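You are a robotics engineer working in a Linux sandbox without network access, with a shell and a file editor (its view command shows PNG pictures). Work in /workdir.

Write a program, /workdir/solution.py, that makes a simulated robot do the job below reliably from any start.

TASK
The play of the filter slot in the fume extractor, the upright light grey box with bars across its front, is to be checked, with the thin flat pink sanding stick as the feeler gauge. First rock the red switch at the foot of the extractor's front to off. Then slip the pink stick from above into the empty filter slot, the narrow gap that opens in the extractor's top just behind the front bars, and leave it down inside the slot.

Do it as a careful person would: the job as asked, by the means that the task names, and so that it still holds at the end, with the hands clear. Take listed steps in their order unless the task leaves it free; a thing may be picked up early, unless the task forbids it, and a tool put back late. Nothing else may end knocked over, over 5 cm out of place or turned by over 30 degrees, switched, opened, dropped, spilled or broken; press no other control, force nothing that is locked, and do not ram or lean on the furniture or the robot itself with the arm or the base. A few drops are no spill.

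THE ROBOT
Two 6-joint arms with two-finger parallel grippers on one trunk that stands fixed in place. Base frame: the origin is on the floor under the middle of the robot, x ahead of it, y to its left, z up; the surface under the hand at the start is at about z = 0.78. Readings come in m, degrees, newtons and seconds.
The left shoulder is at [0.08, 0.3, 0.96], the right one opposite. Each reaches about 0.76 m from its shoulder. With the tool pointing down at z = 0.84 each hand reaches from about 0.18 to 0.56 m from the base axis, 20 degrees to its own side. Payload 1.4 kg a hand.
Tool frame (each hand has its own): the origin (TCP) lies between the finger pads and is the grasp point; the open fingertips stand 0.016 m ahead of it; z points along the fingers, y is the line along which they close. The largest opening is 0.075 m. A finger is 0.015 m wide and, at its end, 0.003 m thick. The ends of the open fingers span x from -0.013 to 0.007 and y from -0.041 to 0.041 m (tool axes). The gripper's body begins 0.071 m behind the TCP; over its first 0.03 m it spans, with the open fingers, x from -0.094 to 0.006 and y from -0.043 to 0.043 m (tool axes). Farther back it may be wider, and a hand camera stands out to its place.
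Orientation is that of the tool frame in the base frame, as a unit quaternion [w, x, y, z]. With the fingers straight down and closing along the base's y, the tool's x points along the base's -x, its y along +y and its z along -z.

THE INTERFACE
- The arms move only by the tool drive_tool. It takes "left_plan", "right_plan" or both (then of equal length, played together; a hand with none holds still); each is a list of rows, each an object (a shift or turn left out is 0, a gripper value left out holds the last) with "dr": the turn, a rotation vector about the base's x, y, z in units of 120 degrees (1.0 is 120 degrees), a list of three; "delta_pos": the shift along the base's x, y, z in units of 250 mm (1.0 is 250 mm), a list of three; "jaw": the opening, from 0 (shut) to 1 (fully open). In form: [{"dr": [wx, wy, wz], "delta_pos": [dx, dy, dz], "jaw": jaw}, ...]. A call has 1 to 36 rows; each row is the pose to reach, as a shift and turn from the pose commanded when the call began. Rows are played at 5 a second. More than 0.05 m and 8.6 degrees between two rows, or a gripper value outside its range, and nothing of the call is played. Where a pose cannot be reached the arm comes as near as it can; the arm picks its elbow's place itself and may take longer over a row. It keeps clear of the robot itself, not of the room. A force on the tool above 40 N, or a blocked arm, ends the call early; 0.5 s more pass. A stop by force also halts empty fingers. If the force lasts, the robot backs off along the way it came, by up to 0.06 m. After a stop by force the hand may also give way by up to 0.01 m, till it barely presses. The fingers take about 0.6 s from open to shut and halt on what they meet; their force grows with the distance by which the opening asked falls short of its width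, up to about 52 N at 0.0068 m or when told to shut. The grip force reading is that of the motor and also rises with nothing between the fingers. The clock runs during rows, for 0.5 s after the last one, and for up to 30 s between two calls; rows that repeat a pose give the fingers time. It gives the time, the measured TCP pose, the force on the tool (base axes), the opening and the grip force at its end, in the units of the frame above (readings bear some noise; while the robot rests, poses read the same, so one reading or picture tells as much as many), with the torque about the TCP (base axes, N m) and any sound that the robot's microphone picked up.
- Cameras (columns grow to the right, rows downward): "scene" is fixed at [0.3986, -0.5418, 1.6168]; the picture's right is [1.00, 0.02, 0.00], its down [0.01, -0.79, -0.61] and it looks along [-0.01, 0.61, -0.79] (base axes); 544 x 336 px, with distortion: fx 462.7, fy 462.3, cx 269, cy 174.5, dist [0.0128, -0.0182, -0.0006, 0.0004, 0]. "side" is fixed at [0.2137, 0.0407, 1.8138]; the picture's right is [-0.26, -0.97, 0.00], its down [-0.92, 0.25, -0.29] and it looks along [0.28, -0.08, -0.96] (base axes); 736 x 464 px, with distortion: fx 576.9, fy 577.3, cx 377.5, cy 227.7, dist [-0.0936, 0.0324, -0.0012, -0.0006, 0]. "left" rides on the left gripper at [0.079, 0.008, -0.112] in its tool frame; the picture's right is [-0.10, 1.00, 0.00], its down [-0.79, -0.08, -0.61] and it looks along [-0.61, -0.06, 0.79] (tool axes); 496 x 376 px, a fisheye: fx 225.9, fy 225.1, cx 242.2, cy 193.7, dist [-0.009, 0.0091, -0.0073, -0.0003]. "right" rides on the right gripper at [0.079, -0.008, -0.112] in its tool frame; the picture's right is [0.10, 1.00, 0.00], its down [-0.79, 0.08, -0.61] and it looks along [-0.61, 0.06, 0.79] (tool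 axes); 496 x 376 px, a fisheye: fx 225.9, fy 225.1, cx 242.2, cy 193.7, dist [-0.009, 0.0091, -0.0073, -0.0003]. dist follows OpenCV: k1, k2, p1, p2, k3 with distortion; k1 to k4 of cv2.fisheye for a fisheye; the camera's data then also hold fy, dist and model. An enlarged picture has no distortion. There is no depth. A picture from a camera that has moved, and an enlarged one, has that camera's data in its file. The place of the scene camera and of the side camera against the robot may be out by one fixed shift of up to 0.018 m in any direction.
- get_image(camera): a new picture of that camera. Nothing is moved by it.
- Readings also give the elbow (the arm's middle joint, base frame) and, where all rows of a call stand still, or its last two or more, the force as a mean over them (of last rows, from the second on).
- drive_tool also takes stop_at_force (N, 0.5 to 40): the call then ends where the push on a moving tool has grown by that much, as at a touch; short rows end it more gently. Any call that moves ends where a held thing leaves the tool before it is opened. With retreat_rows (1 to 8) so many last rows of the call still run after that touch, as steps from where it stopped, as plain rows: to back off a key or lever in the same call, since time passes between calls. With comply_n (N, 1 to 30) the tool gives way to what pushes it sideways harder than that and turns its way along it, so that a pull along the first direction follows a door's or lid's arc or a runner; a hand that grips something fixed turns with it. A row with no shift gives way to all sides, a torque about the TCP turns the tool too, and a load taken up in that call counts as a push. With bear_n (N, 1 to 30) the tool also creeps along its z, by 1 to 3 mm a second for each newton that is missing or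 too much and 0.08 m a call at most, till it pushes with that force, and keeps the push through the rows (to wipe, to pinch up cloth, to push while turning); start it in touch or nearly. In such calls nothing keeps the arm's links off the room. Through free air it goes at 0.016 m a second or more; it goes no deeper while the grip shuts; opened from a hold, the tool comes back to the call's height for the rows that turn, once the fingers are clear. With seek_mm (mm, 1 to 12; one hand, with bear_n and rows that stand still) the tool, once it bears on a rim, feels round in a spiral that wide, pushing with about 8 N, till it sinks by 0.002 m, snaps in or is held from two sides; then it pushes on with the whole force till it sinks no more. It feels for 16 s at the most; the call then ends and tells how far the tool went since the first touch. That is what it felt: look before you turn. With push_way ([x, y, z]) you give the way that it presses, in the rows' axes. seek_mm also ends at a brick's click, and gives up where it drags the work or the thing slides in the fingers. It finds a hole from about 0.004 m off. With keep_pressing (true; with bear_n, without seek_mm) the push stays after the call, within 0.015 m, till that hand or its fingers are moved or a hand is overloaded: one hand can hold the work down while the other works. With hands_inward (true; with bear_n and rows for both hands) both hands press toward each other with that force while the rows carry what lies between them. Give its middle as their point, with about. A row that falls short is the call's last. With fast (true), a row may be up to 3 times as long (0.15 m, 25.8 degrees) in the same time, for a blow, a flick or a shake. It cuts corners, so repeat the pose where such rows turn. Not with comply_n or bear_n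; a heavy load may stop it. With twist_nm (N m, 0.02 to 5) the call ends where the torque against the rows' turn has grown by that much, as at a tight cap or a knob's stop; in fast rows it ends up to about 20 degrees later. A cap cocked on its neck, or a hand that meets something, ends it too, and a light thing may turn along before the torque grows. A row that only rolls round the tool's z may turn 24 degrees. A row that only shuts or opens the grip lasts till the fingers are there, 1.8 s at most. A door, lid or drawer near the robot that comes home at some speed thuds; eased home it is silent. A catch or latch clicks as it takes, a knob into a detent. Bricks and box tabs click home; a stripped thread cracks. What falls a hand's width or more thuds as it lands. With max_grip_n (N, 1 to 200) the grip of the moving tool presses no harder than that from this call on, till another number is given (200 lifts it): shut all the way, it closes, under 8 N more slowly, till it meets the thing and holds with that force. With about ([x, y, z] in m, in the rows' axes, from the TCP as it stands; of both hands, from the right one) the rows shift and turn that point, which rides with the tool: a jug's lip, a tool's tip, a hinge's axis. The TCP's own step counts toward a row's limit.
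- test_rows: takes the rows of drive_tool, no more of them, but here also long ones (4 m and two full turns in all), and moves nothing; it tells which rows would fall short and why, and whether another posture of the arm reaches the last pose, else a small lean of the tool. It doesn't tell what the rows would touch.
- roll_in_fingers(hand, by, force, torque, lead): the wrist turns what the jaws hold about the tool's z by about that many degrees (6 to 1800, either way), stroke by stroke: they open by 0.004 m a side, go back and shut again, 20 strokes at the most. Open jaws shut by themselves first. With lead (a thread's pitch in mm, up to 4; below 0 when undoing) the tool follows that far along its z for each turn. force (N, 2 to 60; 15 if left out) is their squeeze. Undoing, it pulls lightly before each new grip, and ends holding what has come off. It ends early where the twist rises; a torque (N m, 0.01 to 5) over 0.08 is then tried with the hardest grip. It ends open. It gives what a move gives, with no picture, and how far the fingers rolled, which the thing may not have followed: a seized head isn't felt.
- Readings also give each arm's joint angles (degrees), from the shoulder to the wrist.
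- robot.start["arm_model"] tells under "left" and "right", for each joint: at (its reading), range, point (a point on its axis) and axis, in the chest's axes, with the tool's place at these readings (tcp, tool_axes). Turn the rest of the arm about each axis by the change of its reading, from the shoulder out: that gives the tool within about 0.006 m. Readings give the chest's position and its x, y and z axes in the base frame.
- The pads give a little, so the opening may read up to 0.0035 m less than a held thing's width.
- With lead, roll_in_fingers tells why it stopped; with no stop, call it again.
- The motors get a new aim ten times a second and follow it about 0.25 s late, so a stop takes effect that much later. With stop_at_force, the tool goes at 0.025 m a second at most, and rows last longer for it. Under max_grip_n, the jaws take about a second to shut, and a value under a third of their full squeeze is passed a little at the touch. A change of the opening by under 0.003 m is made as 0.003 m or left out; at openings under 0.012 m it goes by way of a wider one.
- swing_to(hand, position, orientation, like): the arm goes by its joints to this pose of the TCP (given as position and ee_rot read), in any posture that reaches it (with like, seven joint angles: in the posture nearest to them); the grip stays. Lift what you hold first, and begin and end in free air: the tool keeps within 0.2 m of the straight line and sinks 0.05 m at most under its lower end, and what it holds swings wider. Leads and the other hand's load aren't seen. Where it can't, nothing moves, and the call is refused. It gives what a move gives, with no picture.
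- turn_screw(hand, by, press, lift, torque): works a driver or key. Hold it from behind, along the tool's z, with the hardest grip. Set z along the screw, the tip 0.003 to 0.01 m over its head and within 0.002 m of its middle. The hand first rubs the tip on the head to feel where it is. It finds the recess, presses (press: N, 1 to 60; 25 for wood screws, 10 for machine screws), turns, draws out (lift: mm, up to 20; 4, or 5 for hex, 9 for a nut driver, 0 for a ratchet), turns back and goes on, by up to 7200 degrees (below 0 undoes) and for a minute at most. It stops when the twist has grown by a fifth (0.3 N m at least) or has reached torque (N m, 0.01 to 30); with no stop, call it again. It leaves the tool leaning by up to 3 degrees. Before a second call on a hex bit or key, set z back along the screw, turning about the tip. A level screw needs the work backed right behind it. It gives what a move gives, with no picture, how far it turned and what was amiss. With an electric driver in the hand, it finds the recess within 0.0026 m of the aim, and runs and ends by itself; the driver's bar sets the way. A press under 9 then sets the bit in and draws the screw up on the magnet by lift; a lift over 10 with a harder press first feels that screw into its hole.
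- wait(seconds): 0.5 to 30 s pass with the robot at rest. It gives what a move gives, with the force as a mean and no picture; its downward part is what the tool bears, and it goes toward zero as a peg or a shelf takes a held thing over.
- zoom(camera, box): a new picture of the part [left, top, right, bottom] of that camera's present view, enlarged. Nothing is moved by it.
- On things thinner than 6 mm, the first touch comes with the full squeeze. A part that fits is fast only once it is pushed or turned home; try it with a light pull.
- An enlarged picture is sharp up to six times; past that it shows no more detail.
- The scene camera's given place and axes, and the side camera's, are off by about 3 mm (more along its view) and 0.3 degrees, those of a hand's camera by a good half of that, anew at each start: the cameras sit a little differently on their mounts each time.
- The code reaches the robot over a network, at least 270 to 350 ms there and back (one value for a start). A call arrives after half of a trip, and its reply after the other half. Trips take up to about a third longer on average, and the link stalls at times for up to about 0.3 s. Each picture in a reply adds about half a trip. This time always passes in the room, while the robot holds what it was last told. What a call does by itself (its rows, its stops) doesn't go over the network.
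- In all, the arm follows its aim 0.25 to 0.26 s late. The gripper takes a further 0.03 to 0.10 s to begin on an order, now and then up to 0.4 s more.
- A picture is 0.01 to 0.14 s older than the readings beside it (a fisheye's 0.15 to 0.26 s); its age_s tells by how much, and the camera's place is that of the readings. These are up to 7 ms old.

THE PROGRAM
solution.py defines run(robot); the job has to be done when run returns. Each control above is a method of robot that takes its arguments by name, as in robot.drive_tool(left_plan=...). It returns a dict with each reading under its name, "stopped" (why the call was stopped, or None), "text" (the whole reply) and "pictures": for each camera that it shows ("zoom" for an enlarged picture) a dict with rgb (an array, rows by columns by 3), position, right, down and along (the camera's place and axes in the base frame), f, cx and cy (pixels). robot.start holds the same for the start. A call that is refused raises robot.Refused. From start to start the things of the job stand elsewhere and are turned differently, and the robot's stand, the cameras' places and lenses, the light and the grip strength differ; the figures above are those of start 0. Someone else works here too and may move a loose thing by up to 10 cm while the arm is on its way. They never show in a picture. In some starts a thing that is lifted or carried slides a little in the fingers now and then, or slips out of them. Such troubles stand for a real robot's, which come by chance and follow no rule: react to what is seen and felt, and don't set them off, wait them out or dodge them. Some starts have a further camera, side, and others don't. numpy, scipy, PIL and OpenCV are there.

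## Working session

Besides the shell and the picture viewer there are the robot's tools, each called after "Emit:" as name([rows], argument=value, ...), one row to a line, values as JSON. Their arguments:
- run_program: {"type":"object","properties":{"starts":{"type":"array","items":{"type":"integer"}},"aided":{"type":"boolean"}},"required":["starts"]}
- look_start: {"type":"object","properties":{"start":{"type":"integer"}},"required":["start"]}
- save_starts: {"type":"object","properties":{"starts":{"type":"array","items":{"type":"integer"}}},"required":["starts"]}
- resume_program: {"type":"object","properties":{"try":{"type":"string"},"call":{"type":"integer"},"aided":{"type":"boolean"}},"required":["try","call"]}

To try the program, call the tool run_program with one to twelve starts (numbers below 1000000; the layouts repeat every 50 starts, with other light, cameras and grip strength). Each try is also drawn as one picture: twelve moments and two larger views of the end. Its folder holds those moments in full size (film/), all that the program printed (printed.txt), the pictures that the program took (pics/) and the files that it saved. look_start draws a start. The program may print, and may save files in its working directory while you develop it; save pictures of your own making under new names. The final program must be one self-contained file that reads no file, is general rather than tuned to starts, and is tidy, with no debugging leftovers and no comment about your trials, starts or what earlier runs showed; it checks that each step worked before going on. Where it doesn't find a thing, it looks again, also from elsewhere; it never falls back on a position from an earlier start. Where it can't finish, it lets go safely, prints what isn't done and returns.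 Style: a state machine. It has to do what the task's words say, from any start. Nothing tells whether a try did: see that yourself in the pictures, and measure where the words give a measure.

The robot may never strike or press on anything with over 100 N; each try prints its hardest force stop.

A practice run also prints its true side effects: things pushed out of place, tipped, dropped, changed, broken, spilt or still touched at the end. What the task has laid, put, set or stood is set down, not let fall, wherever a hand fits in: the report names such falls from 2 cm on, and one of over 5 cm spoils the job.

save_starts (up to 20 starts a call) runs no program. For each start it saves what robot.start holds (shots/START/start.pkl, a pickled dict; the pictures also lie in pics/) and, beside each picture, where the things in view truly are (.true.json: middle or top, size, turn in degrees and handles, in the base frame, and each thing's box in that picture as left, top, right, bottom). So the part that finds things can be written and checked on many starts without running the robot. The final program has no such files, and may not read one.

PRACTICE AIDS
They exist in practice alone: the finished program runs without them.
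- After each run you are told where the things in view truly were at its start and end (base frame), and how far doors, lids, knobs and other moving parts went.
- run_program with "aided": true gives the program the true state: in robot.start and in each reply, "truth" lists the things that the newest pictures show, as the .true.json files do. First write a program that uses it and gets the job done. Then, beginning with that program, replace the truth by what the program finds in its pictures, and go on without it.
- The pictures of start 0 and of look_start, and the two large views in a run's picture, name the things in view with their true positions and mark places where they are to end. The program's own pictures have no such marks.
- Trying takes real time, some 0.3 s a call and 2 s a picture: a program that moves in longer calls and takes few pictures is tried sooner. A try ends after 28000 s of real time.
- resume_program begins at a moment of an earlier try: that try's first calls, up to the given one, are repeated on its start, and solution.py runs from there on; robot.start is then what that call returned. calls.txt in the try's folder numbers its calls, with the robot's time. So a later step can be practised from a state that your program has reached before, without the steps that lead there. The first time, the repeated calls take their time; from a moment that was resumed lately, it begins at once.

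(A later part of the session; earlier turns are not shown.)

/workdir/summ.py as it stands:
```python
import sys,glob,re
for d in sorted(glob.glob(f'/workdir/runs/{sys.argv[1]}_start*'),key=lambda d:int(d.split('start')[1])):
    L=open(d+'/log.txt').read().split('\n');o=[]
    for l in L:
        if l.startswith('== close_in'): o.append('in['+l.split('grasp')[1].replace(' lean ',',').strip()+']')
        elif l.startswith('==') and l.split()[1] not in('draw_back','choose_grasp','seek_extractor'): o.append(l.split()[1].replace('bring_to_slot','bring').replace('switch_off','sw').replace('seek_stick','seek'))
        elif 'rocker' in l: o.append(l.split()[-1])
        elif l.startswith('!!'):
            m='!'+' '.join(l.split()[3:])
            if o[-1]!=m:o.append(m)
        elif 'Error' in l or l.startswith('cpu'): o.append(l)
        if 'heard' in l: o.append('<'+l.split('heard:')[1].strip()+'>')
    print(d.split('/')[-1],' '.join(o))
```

Emit:
run_program(starts=[1,3,5,9,16,18], aided=true)

```text
start 1: the program ran to its end; ended at 139 s after 94 calls; force stops 0; side effects: none; picture: runs/010_start1/film.png
truly, at the start (base frame, m): extractor switch middle [0.427, -0.163, 0.803], turned to 12.0 degrees (shut -12.0, open 12.0); sanding stick middle [0.401, 0.206, 0.783], turned -92.0 degrees; extractor filter slot top [0.446, -0.094, 0.824], turned -87.0 degrees; airbrush needle stop middle [0.545, 0.295, 0.939], turned to 0.0 degrees (shut 0.0, open 270.0); fume extractor cord middle [0.526, -0.222, 0.807]; sanding stick middle [0.555, -0.274, 0.783], turned -90.0 degrees; airbrush holder middle [0.577, 0.315, 0.852], turned -90.0 degrees; airbrush middle [0.591, 0.345, 0.908], turned -134.0 degrees; sanding stick middle [0.585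, -0.27, 0.783], turned -92.0 degrees; fume extractor middle [0.474, -0.093, 0.882], turned -87.0 degrees; extractor rotor middle [0.487, -0.092, 0.899], turned to 0.1 degrees (shut 0.0, open 360.0); fume extractor plug middle [0.597, -0.161, 0.801], turned -83.0 degrees; pressure knob middle [0.645, -0.23, 0.916], turned to 150.0 degrees (shut 0.0, open 300.0); airbrush cup lid middle [0.63, 0.175, 0.785], turned -90.0 degrees; braided air hose middle [0.575, 0.074, 0.799]; tank drain lever middle [0.698, -0.308, 0.864], turned to 0.0 degrees (shut 0.0, open 90.0)
truly, at the end (base frame, m): extractor switch middle [0.427, -0.163, 0.802], turned to -12.0 degrees (shut -12.0, open 12.0); sanding stick middle [0.449, -0.056, 0.895], turned -87.0 degrees; extractor filter slot top [0.446, -0.094, 0.824], turned -87.0 degrees; airbrush needle stop middle [0.545, 0.295, 0.939], turned to 0.0 degrees (shut 0.0, open 270.0); fume extractor cord middle [0.526, -0.222, 0.807]; airbrush middle [0.591, 0.345, 0.908], turned -134.0 degrees; extractor rotor middle [0.487, -0.092, 0.899], turned to 0.1 degrees (shut 0.0, open 360.0); sanding stick middle [0.555, -0.274, 0.783], turned -90.0 degrees; fume extractor middle [0.474, -0.093, 0.882], turned -87.0 degrees; airbrush holder middle [0.577, 0.315, 0.852], turned -90.0 degrees; sanding stick middle [0.585, -0.27, 0.783], turned -92.0 degrees; pressure knob middle [0.645, -0.23, 0.916], turned to 150.0 degrees (shut 0.0, open 300.0); fume extractor plug middle [0.597, -0.161, 0.801], turned -83.0 degrees; model stowage box middle [0.56, 0.6, 0.79], turned -80.0 degrees
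truly, parts that move: extractor switch turns from -12 (shut) to 12 (open) degrees: 12 at the start, -12 to 12 on the way, -12 at the end; airbrush needle stop turns from 0 (shut) to 270 (open) degrees: 0 at the start, 0 to 0 on the way, 0 at the end; extractor rotor turns from 0 (shut) to 360 (open) degrees: 0.1 at the start, 0.1 to 0.1 on the way, 0.1 at the end; pressure knob turns from 0 (shut) to 300 (open) degrees: 150 at the start, 150 to 150 on the way, 150 at the end; tank drain lever turns from 0 (shut) to 90 (open) degrees: 0 at the start, 0 to 0 on the way, 0 at the end; compressor switch turns from -12 (shut) to 12 (open) degrees: 12 at the start, 12 to 12 on the way, 12 at the end; airbrush trigger turns from 0 (shut) to 22 (open) degrees: -0 at the start, -0 to -0 on the way, -0 at the end

start 3: the program ran to its end; ended at 328 s after 144 calls; force stops 0; side effects: none; picture: runs/010_start3/film.png
truly, at the start (base frame, m): extractor switch middle [0.527, -0.163, 0.803], turned to 12.0 degrees (shut -12.0, open 12.0); sanding stick middle [0.548, 0.188, 0.783], turned 131.0 degrees; extractor filter slot top [0.546, -0.094, 0.824], turned -87.0 degrees; airbrush needle stop middle [0.645, 0.295, 0.939], turned to 0.0 degrees (shut 0.0, open 270.0); fume extractor cord middle [0.626, -0.222, 0.807]; fume extractor middle [0.574, -0.093, 0.882], turned -87.0 degrees; sanding stick middle [0.655, -0.274, 0.783], turned -90.0 degrees; extractor rotor middle [0.587, -0.092, 0.899], turned to 0.1 degrees (shut 0.0, open 360.0); airbrush holder middle [0.677, 0.315, 0.852], turned -90.0 degrees; sanding stick middle [0.685, -0.27, 0.783], turned -92.0 degrees; airbrush middle [0.691, 0.345, 0.908], turned -134.0 degrees; fume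 extractor plug middle [0.697, -0.161, 0.801], turned -83.0 degrees; pressure knob middle [0.745, -0.23, 0.916], turned to 150.0 degrees (shut 0.0, open 300.0); braided air hose middle [0.675, 0.074, 0.799]; airbrush cup lid middle [0.73, 0.175, 0.785], turned -90.0 degrees; small bent armour plate middle [0.774, 0.391, 0.785], turned 59.0 degrees
truly, at the end (base frame, m): extractor switch middle [0.528, -0.163, 0.802], turned to -12.0 degrees (shut -12.0, open 12.0); sanding stick middle [0.548, 0.188, 0.783], turned 131.0 degrees; extractor filter slot top [0.546, -0.094, 0.824], turned -87.0 degrees; airbrush needle stop middle [0.645, 0.295, 0.939], turned to 0.0 degrees (shut 0.0, open 270.0); extractor rotor middle [0.588, -0.092, 0.899], turned to 0.1 degrees (shut 0.0, open 360.0); fume extractor cord middle [0.626, -0.222, 0.807]; fume extractor middle [0.575, -0.093, 0.882], turned -87.0 degrees
truly, parts that move: extractor switch turns from -12 (shut) to 12 (open) degrees: 12 at the start, -12 to 12 on the way, -12 at the end; airbrush needle stop turns from 0 (shut) to 270 (open) degrees: 0 at the start, 0 to 0 on the way, 0 at the end; extractor rotor turns from 0 (shut) to 360 (open) degrees: 0.1 at the start, 0 to 0.1 on the way, 0.1 at the end; pressure knob turns from 0 (shut) to 300 (open) degrees: 150 at the start, 150 to 150 on the way, 150 at the end; tank drain lever turns from 0 (shut) to 90 (open) degrees: 0 at the start, 0 to 0 on the way, 0 at the end; compressor switch turns from -12 (shut) to 12 (open) degrees: 12 at the start, 12 to 12 on the way, 12 at the end
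Setback in seek_stick: the pink stick was not found.
Setback in seek_stick: the pink stick was not found.
Setback in seek_stick: the pink stick was not found.
Setback in seek_stick: the pink stick was not found.
Setback in seek_stick: the pink stick was not found.

start 5: the program ran to its end; ended at 149 s after 98 calls; force stops 0; side effects: none; picture: runs/010_start5/film.png
truly, at the start (base frame, m): extractor switch middle [0.427, -0.213, 0.803], turned to 12.0 degrees (shut -12.0, open 12.0); sanding stick middle [0.397, 0.124, 0.783], turned -155.0 degrees; extractor filter slot top [0.446, -0.144, 0.824], turned -87.0 degrees; airbrush needle stop middle [0.545, 0.245, 0.939], turned to 0.0 degrees (shut 0.0, open 270.0); airbrush holder middle [0.577, 0.265, 0.852], turned -90.0 degrees; airbrush middle [0.591, 0.295, 0.908], turned -134.0 degrees; airbrush trigger middle [0.605, 0.304, 0.919], turned to -0.0 degrees (shut 0.0, open 22.0); fume extractor cord middle [0.526, -0.272, 0.807]; fume extractor middle [0.474, -0.143, 0.882], turned -87.0 degrees; extractor rotor middle [0.487, -0.142, 0.899], turned to 0.1 degrees (shut 0.0, open 360.0); sanding stick middle [0.555, -0.324, 0.783], turned -90.0 degrees; toothpick with putty middle [0.649, 0.361, 0.783], turned 59.0 degrees; sanding stick middle [0.585, -0.32, 0.783], turned -92.0 degrees; small bent armour plate middle [0.674, 0.341, 0.785], turned 59.0 degrees; airbrush cup lid middle [0.63, 0.125, 0.785], turned -90.0 degrees; fume extractor plug middle [0.597, -0.211, 0.801], turned -83.0 degrees
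truly, at the end (base frame, m): extractor switch middle [0.427, -0.213, 0.802], turned to -12.0 degrees (shut -12.0, open 12.0); sanding stick middle [0.446, -0.098, 0.895], turned 84.0 degrees; extractor filter slot top [0.446, -0.144, 0.824], turned -87.0 degrees; airbrush needle stop middle [0.545, 0.245, 0.939], turned to 0.0 degrees (shut 0.0, open 270.0); extractor rotor middle [0.487, -0.142, 0.899], turned to -0.0 degrees (shut 0.0, open 360.0); fume extractor middle [0.474, -0.143, 0.882], turned -87.0 degrees; fume extractor cord middle [0.526, -0.272, 0.807]; airbrush middle [0.591, 0.295, 0.908], turned -134.0 degrees; airbrush trigger middle [0.605, 0.304, 0.919], turned to -0.0 degrees (shut 0.0, open 22.0); sanding stick middle [0.555, -0.324, 0.783], turned -90.0 degrees; airbrush holder middle [0.577, 0.265, 0.852], turned -90.0 degrees; sanding stick middle [0.585, -0.32, 0.783], turned -92.0 degrees; pressure knob middle [0.645, -0.28, 0.916], turned to 150.0 degrees (shut 0.0, open 300.0); model stowage box middle [0.56, 0.55, 0.79], turned -80.0 degrees; fume extractor plug middle [0.597, -0.211, 0.801], turned -83.0 degrees; long side armour plate middle [0.553, 0.619, 0.782], turned -84.0 degrees
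truly, parts that move: extractor switch turns from -12 (shut) to 12 (open) degrees: 12 at the start, -12 to 12 on the way, -12 at the end; airbrush needle stop turns from 0 (shut) to 270 (open) degrees: 0 at the start, 0 to 0 on the way, 0 at the end; airbrush trigger turns from 0 (shut) to 22 (open) degrees: -0 at the start, -0 to -0 on the way, -0 at the end; extractor rotor turns from 0 (shut) to 360 (open) degrees: 0.1 at the start, 0 to 0.1 on the way, -0 at the end; pressure knob turns from 0 (shut) to 300 (open) degrees: 150 at the start, 150 to 150 on the way, 150 at the end; tank drain lever turns from 0 (shut) to 90 (open) degrees: 0 at the start, 0 to 0 on the way, 0 at the end; compressor switch turns from -12 (shut) to 12 (open) degrees: 12 at the start, 12 to 12 on the way, 12 at the end

start 9: the program ran to its end; ended at 187 s after 119 calls; force stops 0; side effects: none; picture: runs/010_start9/film.png
truly, at the start (base frame, m): extractor switch middle [0.427, -0.213, 0.803], turned to 12.0 degrees (shut -12.0, open 12.0); sanding stick middle [0.417, -0.003, 0.783], turned -1.0 degrees; extractor filter slot top [0.446, -0.144, 0.824], turned -87.0 degrees; airbrush needle stop middle [0.545, 0.245, 0.939], turned to 0.0 degrees (shut 0.0, open 270.0); airbrush holder middle [0.577, 0.265, 0.852], turned -90.0 degrees; airbrush middle [0.591, 0.295, 0.908], turned -134.0 degrees; airbrush trigger middle [0.605, 0.304, 0.919], turned to -0.0 degrees (shut 0.0, open 22.0); fume extractor cord middle [0.526, -0.272, 0.807]; fume extractor middle [0.474, -0.143, 0.882], turned -87.0 degrees; extractor rotor middle [0.487, -0.142, 0.899], turned to 0.1 degrees (shut 0.0, open 360.0); sanding stick middle [0.555, -0.324, 0.783],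 turned -90.0 degrees; toothpick with putty middle [0.649, 0.361, 0.783], turned 59.0 degrees; small bent armour plate middle [0.674, 0.341, 0.785], turned 59.0 degrees; sanding stick middle [0.585, -0.32, 0.783], turned -92.0 degrees; airbrush cup lid middle [0.63, 0.125, 0.785], turned -90.0 degrees; model stowage box middle [0.56, 0.55, 0.79], turned -80.0 degrees
truly, at the end (base frame, m): extractor switch middle [0.427, -0.213, 0.802], turned to -12.0 degrees (shut -12.0, open 12.0); sanding stick middle [0.446, -0.106, 0.895], turned -89.0 degrees; extractor filter slot top [0.446, -0.144, 0.824], turned -87.0 degrees; airbrush needle stop middle [0.545, 0.245, 0.939], turned to 0.0 degrees (shut 0.0, open 270.0); extractor rotor middle [0.487, -0.142, 0.899], turned to 0.0 degrees (shut 0.0, open 360.0); fume extractor cord middle [0.526, -0.272, 0.807]; fume extractor middle [0.474, -0.143, 0.882], turned -87.0 degrees; airbrush middle [0.591, 0.295, 0.908], turned -134.0 degrees; airbrush trigger middle [0.605, 0.304, 0.919], turned to -0.0 degrees (shut 0.0, open 22.0); sanding stick middle [0.555, -0.324, 0.783], turned -90.0 degrees; sanding stick middle [0.585, -0.32, 0.783], turned -92.0 degrees; airbrush holder middle [0.577, 0.265, 0.852], turned -90.0 degrees; pressure knob middle [0.645, -0.28, 0.916], turned to 150.0 degrees (shut 0.0, open 300.0); fume extractor plug middle [0.597, -0.211, 0.801], turned -83.0 degrees; model stowage box middle [0.56, 0.55, 0.79], turned -80.0 degrees
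truly, parts that move: extractor switch turns from -12 (shut) to 12 (open) degrees: 12 at the start, -12 to 12 on the way, -12 at the end; airbrush needle stop turns from 0 (shut) to 270 (open) degrees: 0 at the start, 0 to 0 on the way, 0 at the end; airbrush trigger turns from 0 (shut) to 22 (open) degrees: -0 at the start, -0 to -0 on the way, -0 at the end; extractor rotor turns from 0 (shut) to 360 (open) degrees: 0.1 at the start, 0 to 0.1 on the way, 0 at the end; pressure knob turns from 0 (shut) to 300 (open) degrees: 150 at the start, 150 to 150 on the way, 150 at the end; tank drain lever turns from 0 (shut) to 90 (open) degrees: 0 at the start, 0 to 0 on the way, 0 at the end; compressor switch turns from -12 (shut) to 12 (open) degrees: 12 at the start, 12 to 12 on the way, 12 at the end

start 16: the program ran to its end; ended at 261 s after 151 calls; force stops 0; side effects: none; picture: runs/010_start16/film.png
truly, at the start (base frame, m): extractor switch middle [0.527, -0.163, 0.803], turned to 12.0 degrees (shut -12.0, open 12.0); sanding stick middle [0.475, -0.019, 0.783], turned -78.0 degrees; extractor filter slot top [0.546, -0.094, 0.824], turned -87.0 degrees; fume extractor cord middle [0.626, -0.222, 0.807]; airbrush needle stop middle [0.645, 0.295, 0.939], turned to 0.0 degrees (shut 0.0, open 270.0); fume extractor middle [0.574, -0.093, 0.882], turned -87.0 degrees; sanding stick middle [0.655, -0.274, 0.783], turned -90.0 degrees; extractor rotor middle [0.587, -0.092, 0.899], turned to 0.1 degrees (shut 0.0, open 360.0); airbrush holder middle [0.677, 0.315, 0.852], turned -90.0 degrees; sanding stick middle [0.685, -0.27, 0.783], turned -92.0 degrees; airbrush middle [0.691, 0.345, 0.908], turned -134.0 degrees; airbrush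 trigger middle [0.705, 0.354, 0.919], turned to -0.0 degrees (shut 0.0, open 22.0); fume extractor plug middle [0.697, -0.161, 0.801], turned -83.0 degrees; pressure knob middle [0.745, -0.23, 0.916], turned to 150.0 degrees (shut 0.0, open 300.0); braided air hose middle [0.675, 0.074, 0.799]; airbrush cup lid middle [0.73, 0.175, 0.785], turned -90.0 degrees
truly, at the end (base frame, m): extractor switch middle [0.527, -0.163, 0.802], turned to -12.0 degrees (shut -12.0, open 12.0); sanding stick middle [0.547, -0.056, 0.895], turned -86.0 degrees; extractor filter slot top [0.546, -0.094, 0.824], turned -87.0 degrees; airbrush needle stop middle [0.645, 0.295, 0.939], turned to 0.0 degrees (shut 0.0, open 270.0); extractor rotor middle [0.587, -0.092, 0.899], turned to 0.1 degrees (shut 0.0, open 360.0); fume extractor cord middle [0.626, -0.222, 0.807]; fume extractor middle [0.574, -0.093, 0.882], turned -87.0 degrees; airbrush middle [0.691, 0.345, 0.908], turned -134.0 degrees
truly, parts that move: extractor switch turns from -12 (shut) to 12 (open) degrees: 12 at the start, -12 to 12 on the way, -12 at the end; airbrush needle stop turns from 0 (shut) to 270 (open) degrees: 0 at the start, 0 to 0 on the way, 0 at the end; extractor rotor turns from 0 (shut) to 360 (open) degrees: 0.1 at the start, 0.1 to 0.1 on the way, 0.1 at the end; airbrush trigger turns from 0 (shut) to 22 (open) degrees: -0 at the start, -0 to -0 on the way, -0 at the end; pressure knob turns from 0 (shut) to 300 (open) degrees: 150 at the start, 150 to 150 on the way, 150 at the end; tank drain lever turns from 0 (shut) to 90 (open) degrees: 0 at the start, 0 to 0 on the way, 0 at the end; compressor switch turns from -12 (shut) to 12 (open) degrees: 12 at the start, 12 to 12 on the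 way, 12 at the end
Setback in take: the fingers missed the stick.
Setback in close_in: the stick is no longer under the hand.

start 18: the program ran to its end; ended at 180 s after 123 calls; force stops 0; side effects: none; picture: runs/010_start18/film.png
truly, at the start (base frame, m): extractor switch middle [0.527, -0.113, 0.803], turned to 12.0 degrees (shut -12.0, open 12.0); sanding stick middle [0.556, 0.214, 0.783], turned -83.0 degrees; extractor filter slot top [0.546, -0.044, 0.824], turned -87.0 degrees; airbrush needle stop middle [0.645, 0.345, 0.939], turned to 0.0 degrees (shut 0.0, open 270.0); fume extractor cord middle [0.626, -0.172, 0.807]; sanding stick middle [0.655, -0.224, 0.783], turned -90.0 degrees; airbrush holder middle [0.677, 0.365, 0.852], turned -90.0 degrees; sanding stick middle [0.685, -0.22, 0.783], turned -92.0 degrees; fume extractor middle [0.574, -0.043, 0.882], turned -87.0 degrees; extractor rotor middle [0.587, -0.042, 0.899], turned to 0.1 degrees (shut 0.0, open 360.0); airbrush middle [0.691, 0.395, 0.908], turned -134.0 degrees; airbrush trigger middle [0.705, 0.404, 0.919], turned to -0.0 degrees (shut 0.0, open 22.0); braided air hose middle [0.675, 0.124, 0.799]; airbrush cup lid middle [0.73, 0.225, 0.785], turned -90.0 degrees; fume extractor plug middle [0.697, -0.111, 0.801], turned -83.0 degrees; pressure knob middle [0.745, -0.18, 0.916], turned to 150.0 degrees (shut 0.0, open 300.0)
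truly, at the end (base frame, m): extractor switch middle [0.527, -0.113, 0.802], turned to -12.0 degrees (shut -12.0, open 12.0); sanding stick middle [0.548, -0.007, 0.895], turned -85.0 degrees; extractor filter slot top [0.546, -0.044, 0.824], turned -87.0 degrees; airbrush needle stop middle [0.645, 0.345, 0.939], turned to 0.0 degrees (shut 0.0, open 270.0)
truly, parts that move: extractor switch turns from -12 (shut) to 12 (open) degrees: 12 at the start, -12 to 12 on the way, -12 at the end; airbrush needle stop turns from 0 (shut) to 270 (open) degrees: 0 at the start, 0 to 0 on the way, 0 at the end; extractor rotor turns from 0 (shut) to 360 (open) degrees: 0.1 at the start, 0.1 to 0.1 on the way, 0.1 at the end; airbrush trigger turns from 0 (shut) to 22 (open) degrees: -0 at the start, -0 to -0 on the way, -0 at the end; pressure knob turns from 0 (shut) to 300 (open) degrees: 150 at the start, 150 to 150 on the way, 150 at the end; tank drain lever turns from 0 (shut) to 90 (open) degrees: 0 at the start, 0 to 0 on the way, 0 at the end; compressor switch turns from -12 (shut) to 12 (open) degrees: 12 at the start, 12 to 12 on the way, 12 at the end
```

```bash
cd /workdir; python3 summ.py 010
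```

```text
010_start1 sw 12 <click> -8 seek in[-58,15 direct] take bring lower let_go cpu 17
010_start3 sw 11 <click> 12 <click> -9 seek !the pink stick was not found recover seek !the pink stick was not found recover seek !the pink stick was not found recover seek !the pink stick was not found recover seek !the pink stick was not found cpu 73
010_start5 sw 12 <click> -9 seek in[-58,15 direct] take bring lower let_go cpu 14
010_start9 sw 11 <click> -9 seek in[58,-40 shift] take lay_handy in[-58,15 direct] take bring lower let_go cpu 21
010_start16 sw 11 <click> -9 seek in[58,-40 shift] take !the fingers missed the stick recover seek in[58,-40 shift] take lay_handy in[-58,15 direct] seek in[-58,15 direct] !the stick is no longer under the hand recover seek in[-58,15 direct] seek in[-58,15 direct] take bring lower let_go cpu 33
010_start18 sw 11 <click> -8 seek in[0,15 shift] take lay_handy in[-58,15 direct] take bring lower let_go cpu 17
```

```bash
cd /workdir && ls && wc -l src/* && cat build.sh && cat tail.py && cat summ.py
```

```text
__pycache__
build.sh
dev.py
dev_head.py
lib.py
mont.py
old
p1.py
pics
runs
shots
solution.py
src
start0
summ.py
t1.py
t2.py
t3.py
t4.py
t5.py
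t6.py
t7.py
t8.py
tail.py
v
   84 src/a_geom.py
  109 src/c_view.py
  173 src/d_fit.py
   38 src/e_things.py
  169 src/f_find.py
  165 src/g_arm.py
   84 src/h_room.py
  102 src/i_plan.py
  303 src/j_job.py
 1227 total
#!/bin/bash
# usage: build.sh [tail.py]
cat src/[a-w]_*.py $@ > solution.py
python3 -m py_compile solution.py && wc -l solution.py


# ======== development only ========
import pickle as _pk, time as _time, traceback as _tb
_plain_run = run
def run(robot):
    np.set_printoptions(precision=1,suppress=True,linewidth=220)
    LOG=open('log.txt','w');data=[];J=[]
    def log(*a): print(*a,file=LOG,flush=True)
    def inE(T):
        E=inverse(J[0].extractor)@T;return E
    def stick_truth(link):
        t=[t for t in link.reading.get('truth',[]) if t['name']=='sanding stick'];e=[t for t in link.reading.get('truth',[]) if t['name']=='fume extractor']
        if e: J[1:]=[pose(rz(e[0]['yaw']+90),[*e[0]['centre'][:2],.78])]
        if not t or len(J)<2: return ''
        t=min(t,key=lambda t:carry(inverse(J[1]),t['centre'])[0])
        c=carry(inverse(J[1]),t['centre'])
        return '' if c[0]>.06 and c[1]<0 else f"TRUE {c*1000} yaw {t['yaw']-3} tilt {t['tilt']} foot {(t['foot_top_z'][0]-.78)*1000:.0f}"
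    _call=Link.call
    def call(self,name,**a):
        r=_call(self,name,**a)
        if name=='drive_tool' and J:
            side='left' if 'left_plan' in a else 'right';h=getattr(J[0],side)
            T=h.pose() if J[0].extractor is None else inE(h.pose())
            snd=[l for l in r['text'].split('\n') if l.startswith('heard')]
            ld='' if h.load is None else f"foot {carry(T@h.load,[HALF[0],0,0])*1000} ax {(T@h.load)[:3,0]*57.3}"
            log(f"  {r['t']:.0f}s {side[0]} n{len(a[side+'_plan'])} tip",carry(T,FINGERTIP)*1000,'F',np.array(r[side+'_force']),'w %.1f g %.0f'%(r[side+'_width']*1000,r[side+'_grip_force']),ld,r['stopped'] or '',*snd)
        return r
    Link.call=call
    _look=Hand.look
    def look(h,box=None):
        V=_look(h,box)
        data.append(dict(tag=state[0],side=h.side,cam=h.camera(),TE=J[0].extractor,mount=h.mount,w=h.reading('width'),load=h.load,stick=J[0].stick,truth=h.link.reading.get('truth'),
            V=dict(rgb=V.rgb,f=V.focal[0],fy=V.focal[1],cx=V.centre[0],cy=V.centre[1],model=V.model,dist=V.dist,right=V.frame[:3,0],down=V.frame[:3,1],along=V.frame[:3,2],position=V.frame[:3,3])))
        log(f'  look {len(data)-1}',h.side[0],box or '',stick_truth(h.link))
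        return V
    Hand.look=look
    _cor=Hand.correct
    def correct(h,c): _cor(h,c);log('    fix',h.offset*1000,turn_of(h.twist))
    Hand.correct=correct
    state=['']
    def wrap(name):
        f=getattr(Job,name)
        def g(self,*a,**k):
            if not J: J.append(self)
            if not a and not k and name not in('run','foot'):
                state[0]=name
                ex=''
                if self.stick is not None and name in('choose_grasp','close_in','take'):
                    E=inE(self.stick);ex=f"stick {E[:3,3]*1000} {heading(E[:3,0]):.0f}"
                    if name=='close_in': ex+=f" grasp {carry(self.grasp,FINGERTIP)[0]*1000:.0f} lean {np.degrees(np.arcsin(self.grasp[0,2])):.0f} {'direct' if self.spot is None else 'shift'}"
                log('==',name,ex)
            try: r=f(self,*a,**k)
            except Setback as e:
                log('!! setback',name,e);raise
            if name=='read_switch': log('    rocker',r)
            if name=='see_load':
                h=a[0];E=inE(h.pose()@h.load);S=inverse(h.load)
                log('    load tip',carry(S,FINGERTIP)*1000,'lean %.1f'%np.degrees(np.arcsin(S[0,2])),'side %.1f'%np.degrees(np.arcsin(S[0,1])),'centre',E[:3,3]*1000,'ax',E[:3,0]*57.3)
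            return r
        g.__name__=name;setattr(Job,name,g)
    for n,f in list(vars(Job).items()):
        if callable(f) and not n.startswith('_') and not isinstance(f,staticmethod): wrap(n)
    t0=_time.process_time()
    try: _plain_run(robot)
    except Exception: log(_tb.format_exc());raise
    finally:
        log('cpu',round(_time.process_time()-t0));_pk.dump(data,open('views.pkl','wb'))
import sys,glob,re
for d in sorted(glob.glob(f'/workdir/runs/{sys.argv[1]}_start*'),key=lambda d:int(d.split('start')[1])):
    L=open(d+'/log.txt').read().split('\n');o=[]
    for l in L:
        if l.startswith('== close_in'): o.append('in['+l.split('grasp')[1].replace(' lean ',',').strip()+']')
        elif l.startswith('==') and l.split()[1] not in('draw_back','choose_grasp','seek_extractor'): o.append(l.split()[1].replace('bring_to_slot','bring').replace('switch_off','sw').replace('seek_stick','seek'))
        elif 'rocker' in l: o.append(l.split()[-1])
        elif l.startswith('!!'):
            m='!'+' '.join(l.split()[3:])
            if o[-1]!=m:o.append(m)
        elif 'Error' in l or l.startswith('cpu'): o.append(l)
        if 'heard' in l: o.append('<'+l.split('heard:')[1].strip()+'>')
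    print(d.split('/')[-1],' '.join(o))
```

```bash
cd /workdir && cat src/a_geom.py src/c_view.py src/d_fit.py src/e_things.py
```

```text
import itertools

import cv2
import numpy as np
from scipy.linalg import block_diag
from scipy.spatial.transform import Rotation

# --------------------------------------------------------------------------
# Geometry
# --------------------------------------------------------------------------

UP = np.array([0.0, 0.0, 1.0])
DOWN = np.diag([-1.0, 1.0, -1.0])       # the tool with its fingers straight down


def turn(vector):
    """The rotation matrix of a rotation vector in degrees."""
    return cv2.Rodrigues(np.radians(np.asarray(vector, float)))[0]


def turn_of(matrix):
    """The rotation vector, in degrees, of a rotation matrix."""
    return Rotation.from_matrix(matrix).as_rotvec(degrees=True)


def rx(angle):
    return turn([angle, 0, 0])


def ry(angle):
    return turn([0, angle, 0])


def rz(angle):
    return turn([0, 0, angle])


def pose(rotation=None, place=(0, 0, 0)):
    frame = np.eye(4)
    if rotation is not None:
        frame[:3, :3] = rotation
    frame[:3, 3] = place
    return frame


def inverse(frame):
    return pose(frame[:3, :3].T, -frame[:3, :3].T @ frame[:3, 3])


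def carry(frame, points):
    return np.asarray(points, float) @ frame[:3, :3].T + frame[:3, 3]


def shifted(frame, shift):
    return pose(frame[:3, :3], frame[:3, 3] + shift)


def turned(frame, rotation, pivot):
    return pose(rotation, pivot - rotation @ pivot) @ frame


def unit(vectors):
    vectors = np.asarray(vectors, float)
    return vectors / (np.linalg.norm(vectors, axis=-1, keepdims=True) + 1e-12)


def squared_up(matrix):
    left, _, right = np.linalg.svd(matrix)
    return left @ right


def heading(vector):
    return np.degrees(np.arctan2(vector[1], vector[0]))


def corners(low, high):
    return np.array(list(itertools.product(*zip(low, high))), float)


def box_distance(points, low, high):
    outside = np.maximum(np.asarray(low) - points, points - np.asarray(high))
    return np.linalg.norm(np.maximum(outside, 0), axis=-1)


# --------------------------------------------------------------------------
# Pictures
# --------------------------------------------------------------------------

class View:
    """One picture with its camera. `frame` is the camera's reported pose."""

    def __init__(self, picture):
        self.rgb = np.ascontiguousarray(picture["rgb"], np.uint8)
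        self.size = np.array(self.rgb.shape[1::-1])
        self.focal = np.array([picture["f"], picture.get("fy") or picture["f"]], float)
        self.centre = np.array([picture["cx"], picture["cy"]], float)
        self.model = picture.get("model")
        self.dist = picture.get("dist")
        axes = np.stack([picture["right"], picture["down"], picture["along"]], 1)
        self.frame = pose(squared_up(axes), picture["position"])
        self.smooth = cv2.GaussianBlur(self.rgb.astype(np.float32), (0, 0), 0.6)
        self.clear = np.zeros(self.rgb.shape[:2], np.uint8)
        self.clear[2:-2, 2:-2] = 1
        if self.model == "fisheye":
            lit = cv2.blur(self.smooth.max(2), (3, 3)) > 12
            rows, cols = np.indices(lit.shape)
            radius = np.hypot(cols - self.centre[0], rows - self.centre[1]).astype(int)
            share = np.bincount(radius.ravel(), lit.ravel()) / np.bincount(radius.ravel())
            self.clear[radius > np.flatnonzero(share > 0.5).max() - 4] = 0
        self.maps = None

    def project(self, points):
        """Pixels of points given in the camera's axes."""
        flat, depth = points[..., :2], points[..., 2:]
        if self.model == "fisheye":
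            radius = np.linalg.norm(flat, axis=-1, keepdims=True) + 1e-9
            angle = np.minimum(np.arctan2(radius, depth), 1.5)
            gain = np.polyval([*self.dist[::-1], 1.0], angle * angle)
            flat = flat * (angle * gain / radius)
        else:
            flat = flat / np.maximum(depth, 1e-3)
            if self.model == "radial":
                k1, k2, p1, p2, k3 = self.dist
                x, y = flat[..., 0], flat[..., 1]
                r2 = np.minimum(x * x + y * y, 1.0)
                gain = 1 + r2 * (k1 + r2 * (k2 + r2 * k3))
                flat = np.stack([x * gain + 2 * p1 * x * y + p2 * (r2 + 2 * x * x),
                                 y * gain + 2 * p2 * x * y + p1 * (r2 + 2 * y * y)], -1)
        return self.centre + self.focal * flat

    def rays(self, pixels):
        """Unit rays, in the camera's axes, through pixels."""
        pixels = np.atleast_2d(pixels).astype(float)
        flat = (pixels - self.centre) / self.focal
        for _ in range(6):
            if self.model == "fisheye":
                angle = np.linalg.norm(flat, axis=1, keepdims=True) + 1e-9
                rays = np.hstack([flat * np.sin(angle) / angle, np.cos(angle)])
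            else:
                rays = unit(np.hstack([flat, np.ones((len(flat), 1))]))
            flat = flat + (pixels - self.project(rays)) / self.focal
        return rays

    def on_level(self, pixels, height, camera):
        """Where the rays through pixels meet a level, for a camera pose."""
        rays = self.rays(pixels) @ camera[:3, :3].T
        reach = (height - camera[2, 3]) / np.minimum(rays[:, 2], -1e-3)
        return camera[:3, 3] + rays * reach[:, None]

    def pick(self, image, pixels):
        """The nearest pixels' values, held to the picture's border."""
        spot = np.clip(np.rint(pixels), 0, self.size - 1).astype(int)
        return image[spot[..., 1], spot[..., 0]]

    def colours(self, pixels):
        """Colours between pixels; `pixels` has the shape (m, n, 2)."""
        return cv2.remap(self.smooth, pixels.astype(np.float32), None, cv2.INTER_CUBIC,
                         borderMode=cv2.BORDER_REPLICATE)

    def outline(self, points):
        """The mask of the convex solid on these points (camera's axes)."""
        steps = np.linspace(0, 1, 7)[:, None, None, None]
        dense = (points[None, :, None] * steps + points[None, None] * (1 - steps)).reshape(-1, 3)
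        pixels = np.clip(self.project(dense[dense[:, 2] > 0.005]), -3000, 3000)
        mask = np.zeros_like(self.clear)
        if len(pixels) > 2:
            cv2.fillConvexPoly(mask, cv2.convexHull(np.rint(pixels).astype(np.int32)), 1)
        return mask

    def hide(self, points, margin=4):
        """Leave out what a convex solid (camera's axes) covers."""
        grown = cv2.dilate(self.outline(points), np.ones((2 * margin + 1,) * 2, np.uint8))
        self.clear[grown > 0] = 0

    def edge_distances(self):
        """Per edge direction, each pixel's distance to the nearest such edge."""
        if self.maps is None:
            root = np.sqrt(np.maximum(self.smooth, 0)) * 16
            dx, dy = (cv2.Sobel(root, cv2.CV_32F, a, 1 - a) for a in (1, 0))
            best = np.argmax(dx * dx + dy * dy, 2)[..., None]
            dx, dy = (np.take_along_axis(d, best, 2)[..., 0] for d in (dx, dy))
            edges = cv2.Canny(dx.astype(np.int16), dy.astype(np.int16), 25, 50,
                              L2gradient=True) > 0
            angle = np.arctan2(dy, dx)
            maps = []
            for k in range(EDGE_BINS):
                near = np.abs(np.sin(angle - k * np.pi / EDGE_BINS)) < 0.3
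                maps.append(cv2.distanceTransform((~(edges & near)).astype(np.uint8),
                                                  cv2.DIST_L2, 3))
            self.maps = np.stack(maps)
        return self.maps


# --------------------------------------------------------------------------
# Fitting a known shape to the edges in a picture
# --------------------------------------------------------------------------

EDGE_BINS = 12


class Shape:
    """Rounded boxes (low, high, radius) and dark rods along y (x, z, half length, radius)."""

    def __init__(self, boxes, rods=(), screens=(), spacing=0.008):
        self.solids = [(np.array(low), np.array(high)) for low, high, *_ in [*boxes, *screens]]
        rows = []
        for low, high, radius in boxes:
            for axis, sign_a, sign_b in itertools.product(range(3), (-1, 1), (-1, 1)):
                a, b = [k for k in range(3) if k != axis]
                length = high[axis] - low[axis] - 2 * radius
                count = int(np.ceil(length / spacing))
                for k in range(count):
                    point = np.zeros(3)
                    point[axis] = low[axis] + radius + (k + 0.5) * length / count
                    point[a] = (high if sign_a > 0 else low)[a] - sign_a * radius
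                    point[b] = (high if sign_b > 0 else low)[b] - sign_b * radius
                    rows.append([*point, *np.eye(3)[axis], *sign_a * np.eye(3)[a],
                                 *sign_b * np.eye(3)[b], radius, 0])
        for x, z, half, radius in rods:
            for y, side in itertools.product(np.linspace(-half, half, 12), (-1, 1)):
                rows.append([x, y, z, 0, 1, 0, 0, 0, 0, 0, 0, 0, radius, side])
        rows = np.array(rows)
        self.core, self.along, self.face_a, self.face_b = np.split(rows[:, :12], 4, 1)
        self.radius, self.rod_side = rows[:, 12:13], rows[:, 13]

    def hidden(self, points, eye):
        """Which points a box hides from an eye, all in the shape's axes."""
        way = eye - points
        way[np.abs(way) < 1e-9] = 1e-9
        hit = np.zeros(len(points), bool)
        for low, high in self.solids:
            near, far = (low - points) / way, (high - points) / way
            enter, leave = np.minimum(near, far).max(1), np.maximum(near, far).min(1)
            hit |= (enter < leave) & (leave > 0) & (enter < 1)
        return hit

    def edges(self, eye):
        """All edge points as seen from an eye, their outward ways and their weights."""
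        look = eye - self.core
        shown = ((np.sum(look * self.face_a, 1) > self.radius[:, 0]).astype(int)
                 + (np.sum(look * self.face_b, 1) > self.radius[:, 0]))
        middle = unit(self.face_a + self.face_b)
        across = unit(np.cross(self.along, look))
        rod = self.rod_side != 0
        across *= np.where(rod, self.rod_side, np.sign(np.sum(across * middle, 1)))[:, None]
        points = self.core + self.radius * np.where((shown == 2)[:, None], middle, across)
        probe = points + np.where(rod[:, None], 0, (0.45 * self.radius + 0.0005) * middle)
        weight = np.where(rod, 0.5, np.choose(shown, [0.0, 1.0, 0.3]))
        return points, across, weight * ~self.hidden(probe, eye)


class Outline:
    """The edge points of a shape that a view should show, for a pose in the camera's axes."""

    def __init__(self, shape, view, place):
        points, across, weight = shape.edges(inverse(place)[:3, 3])
        seen = carry(place, points)
        pixels = view.project(seen)
        along = view.project(seen + 0.001 * shape.along @ place[:3, :3].T) - pixels
        outward = view.project(seen + 0.001 * across @ place[:3, :3].T) - pixels
        normals = unit(along[:, ::-1] * [1, -1])
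        normals *= np.sign(np.sum(normals * outward, 1))[:, None]
        stretch = np.linalg.norm(along, axis=1) / (np.linalg.norm(outward, axis=1) + 1e-9)
        weight = weight * np.minimum(1.0, 1.5 * stretch)
        self.keep = (weight > 0) & (view.pick(view.clear, pixels) > 0) & (seen[:, 2] > 0.01)
        self.share = weight[self.keep].sum() / (weight.sum() + 1e-9)
        self.points, self.pixels, self.normals = (a[self.keep] for a in (seen, pixels, normals))
        self.weight, self.dark = weight[self.keep], shape.rod_side[self.keep] != 0

    def match(self, view, reach):
        """Per point: the offset along its normal to the best edge, and that edge's strength."""
        offsets = np.arange(-np.ceil(reach) - 1.5, np.ceil(reach) + 1.6, 0.5)
        line = self.pixels[:, None] + offsets[None, :, None] * self.normals[:, None]
        beside = (self.normals[:, ::-1] * [1, -1])[:, None]
        profile = sum(view.colours(line + k * beside) for k in (-1.5, 0, 1.5)) / 3
        slope = profile[:, 2:] - profile[:, :-2]
        level = np.sqrt(np.maximum(profile.mean((1, 2)), 20) / 100)[:, None]
        strength = np.where(self.dark[:, None], np.maximum(slope.mean(2), 0),
                            np.sqrt(np.mean(slope * slope, 2))) / level
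        before, here, after = strength[:, :-2], strength[:, 1:-1], strength[:, 2:]
        peak = (here > before) & (here >= after)
        spot = offsets[2:-2] + 0.25 * (before - after) / np.minimum(before - 2 * here + after,
                                                                     -1e-6)
        sure = np.clip((here - 1.5) / 6, 0, 1) * peak
        merit = sure * np.sqrt(np.minimum(here, 30)) * np.exp(-2 * (offsets[2:-2] / reach) ** 2)
        best = np.arange(len(merit)), np.argmax(merit, 1)
        return np.clip(spot[best], -reach - 1, reach + 1), sure[best]

    def slopes(self, view, pivot):
        """How the points move along their normals per degree of turn and per mm of shift."""
        ways = [np.cross(np.radians(axis), self.points - pivot) for axis in np.eye(3)]
        ways += [np.broadcast_to(0.001 * axis, self.points.shape) for axis in np.eye(3)]
        moved = view.project(self.points + 0.01 * np.stack(ways)) - self.pixels
        return 100 * np.sum(moved * self.normals, 2).T


def refine(shape, view, place, doubt=(6.0, 15.0), reaches=(6, 4, 3, 2, 1.5, 1.5)):
    """Settle a shape's pose (camera's axes) on the picture's edges; gives pose and quality.

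    `doubt` holds the degrees and the mm by which the pose may be off, each as one number or
    as three for the shape's axes.
    """
    first, quality = place, 0.0
    prior = block_diag(*((first[:3, :3] / np.square(part)) @ first[:3, :3].T for part in doubt))
    for reach in reaches:
        outline = Outline(shape, view, place)
        if len(outline.weight) < 12:
            return place, 0.0
        offset, sure = outline.match(view, reach)
        slopes = outline.slopes(view, place[:3, 3])
        strayed = np.r_[turn_of(place[:3, :3] @ first[:3, :3].T),
                        1000 * (place[:3, 3] - first[:3, 3])]
        step = np.zeros(6)
        for spread in (0.6 * reach, 0.4 * reach, 0.3 * reach):
            weight = outline.weight * sure / (1 + ((offset - slopes @ step) / spread) ** 2) ** 2
            step = np.linalg.solve((slopes.T * weight) @ slopes + prior,
                                   (slopes.T * weight) @ offset - prior @ strayed)
        place = pose(turn(step[:3]) @ place[:3, :3], place[:3, 3] + step[3:] / 1000)
        close = np.exp(-((offset - slopes @ step) / 0.8) ** 2)
        quality = np.sum(outline.weight * sure * close) / outline.weight.sum()
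    return place, quality


def scatter(shape, view, place, pivot, doubt, count=1500, rounds=5):
    """Search round a pose for the picture's edges; gives distinct (cost, pose), best first.

    `doubt` holds the degrees of turn about the pivot, the mm of shift, and the mm of
    further shift along the line of sight to the pivot.
    """
    outline = Outline(shape, view, place)
    if len(outline.weight) < 30:
        return []
    dice = np.random.default_rng(0)
    chosen = dice.choice(len(outline.weight), min(200, len(outline.weight)), replace=False,
                         p=outline.weight / outline.weight.sum())
    points, normals = outline.points[chosen] - pivot, outline.normals[chosen]
    bins = np.rint(np.arctan2(normals[:, 1], normals[:, 0]) * EDGE_BINS / np.pi).astype(int)
    maps, spread = view.edge_distances(), np.repeat(doubt, (3, 3, 1))
    tries = dice.normal(size=(count, 7))
    for k in range(rounds):
        moves = tries * spread
        turns = Rotation.from_rotvec(moves[:, :3], degrees=True).as_matrix()
        shifts = (moves[:, 3:6] + moves[:, 6:] * unit(pivot)) / 1000
        pixels = view.project(points @ turns.transpose(0, 2, 1) + pivot + shifts[:, None])
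        spot = np.clip(np.rint(pixels), 0, view.size - 1).astype(int)
        gap = np.minimum(maps[bins % EDGE_BINS, spot[..., 1], spot[..., 0]] / (9 * 0.75 ** k), 1)
        cost = np.where(view.pick(view.clear, pixels) > 0, gap, 0.7).mean(1)
        order = np.argsort(cost + 0.004 * np.sum(tries ** 2, 1))
        if k < rounds - 1:
            parents = tries[order[:count // 25]]
            tries = np.repeat(parents, 25, 0)
            tries += dice.normal(size=tries.shape) * 0.3 * 0.65 ** k
            tries[::25] = parents
    found = []
    for k in order[:150]:
        if all(np.abs(pixels[k] - pixels[j]).mean() > 1.5 for j in found):
            found.append(k)
    return [(cost[k], shifted(turned(place, turns[k], pivot), shifts[k])) for k in found[:5]]


def track(shape, view, place, doubt=(3.0, 8.0, 0.0)):
    """The best pose near one expected from the arm's readings, and its quality."""
    starts = [place] + [found for _, found in scatter(shape, view, place, np.zeros(3), doubt)]
    return max((refine(shape, view, start) for start in starts), key=lambda fit: fit[1])


# --------------------------------------------------------------------------
# The things of the job
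# --------------------------------------------------------------------------

BENCH = 0.78                            # rough height of the bench, for the first looks

# The extractor's axes: origin under its middle, x from its front to its back, z up.
CASE = np.array([-0.045, -0.1, 0.0]), np.array([0.045, 0.1, 0.205])
EXTRACTOR = Shape(
    boxes=[([-0.045, -0.1, 0.0007], [0.045, 0.1, 0.0412], 0.0024),
           ([-0.045, 0.0884, 0.0412], [0.045, 0.1, 0.1955], 0.0019),
           ([-0.045, -0.1, 0.0412], [0.045, -0.0884, 0.1955], 0.0019),
           ([-0.0171, -0.1, 0.1965], [0.045, 0.1, 0.205], 0.0015)],
    rods=[(x, 0.056 + 0.0312 * k, 0.08, 0.0015) for x in (-0.042, -0.015) for k in range(5)])
SLOT = np.array([-0.040, -0.088, 0.044]), np.array([-0.017, 0.088, 0.205])
SLOT_MIDDLE = (SLOT[0][0] + SLOT[1][0]) / 2
TOP_BAR = np.array([-0.042, 0.0, 0.1825])
ROCKER_PIVOT = np.array([-0.0465, -0.068, 0.0223])
ROCKER = np.array([-0.0072, -0.0074, -0.0122]), np.array([-0.002, 0.0074, 0.0122])
ROCKER_ON = 12.0                        # degrees about y; off is as far the other way

# The stick's axes: origin in its middle, x along it, z up as it lies.
HALF = np.array([0.07, 0.0095, 0.003])
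STICK = Shape([(HALF * [-1, -1, 0.8], HALF, 0.0002)], spacing=0.003)    # its upper pink face


def gripper_solids(width):
    """Convex solids (tool axes) that cover what a hand's camera sees of its own gripper."""
    solids = [corners([-0.094, -0.047, -0.1], [0.006, 0.047, -0.062]),
              corners([-0.075, -0.03, -0.2], [-0.013, 0.03, -0.1])]
    for side in (-1, 1):
        pad = side * width / 2
        solids.append(np.vstack([
            corners([-0.008, pad, 0.016], [0.006, pad + side * 0.003, 0.016]),
            corners([-0.06, pad, -0.065], [0.007, pad + side * 0.028, -0.04])]))
    return solids
```

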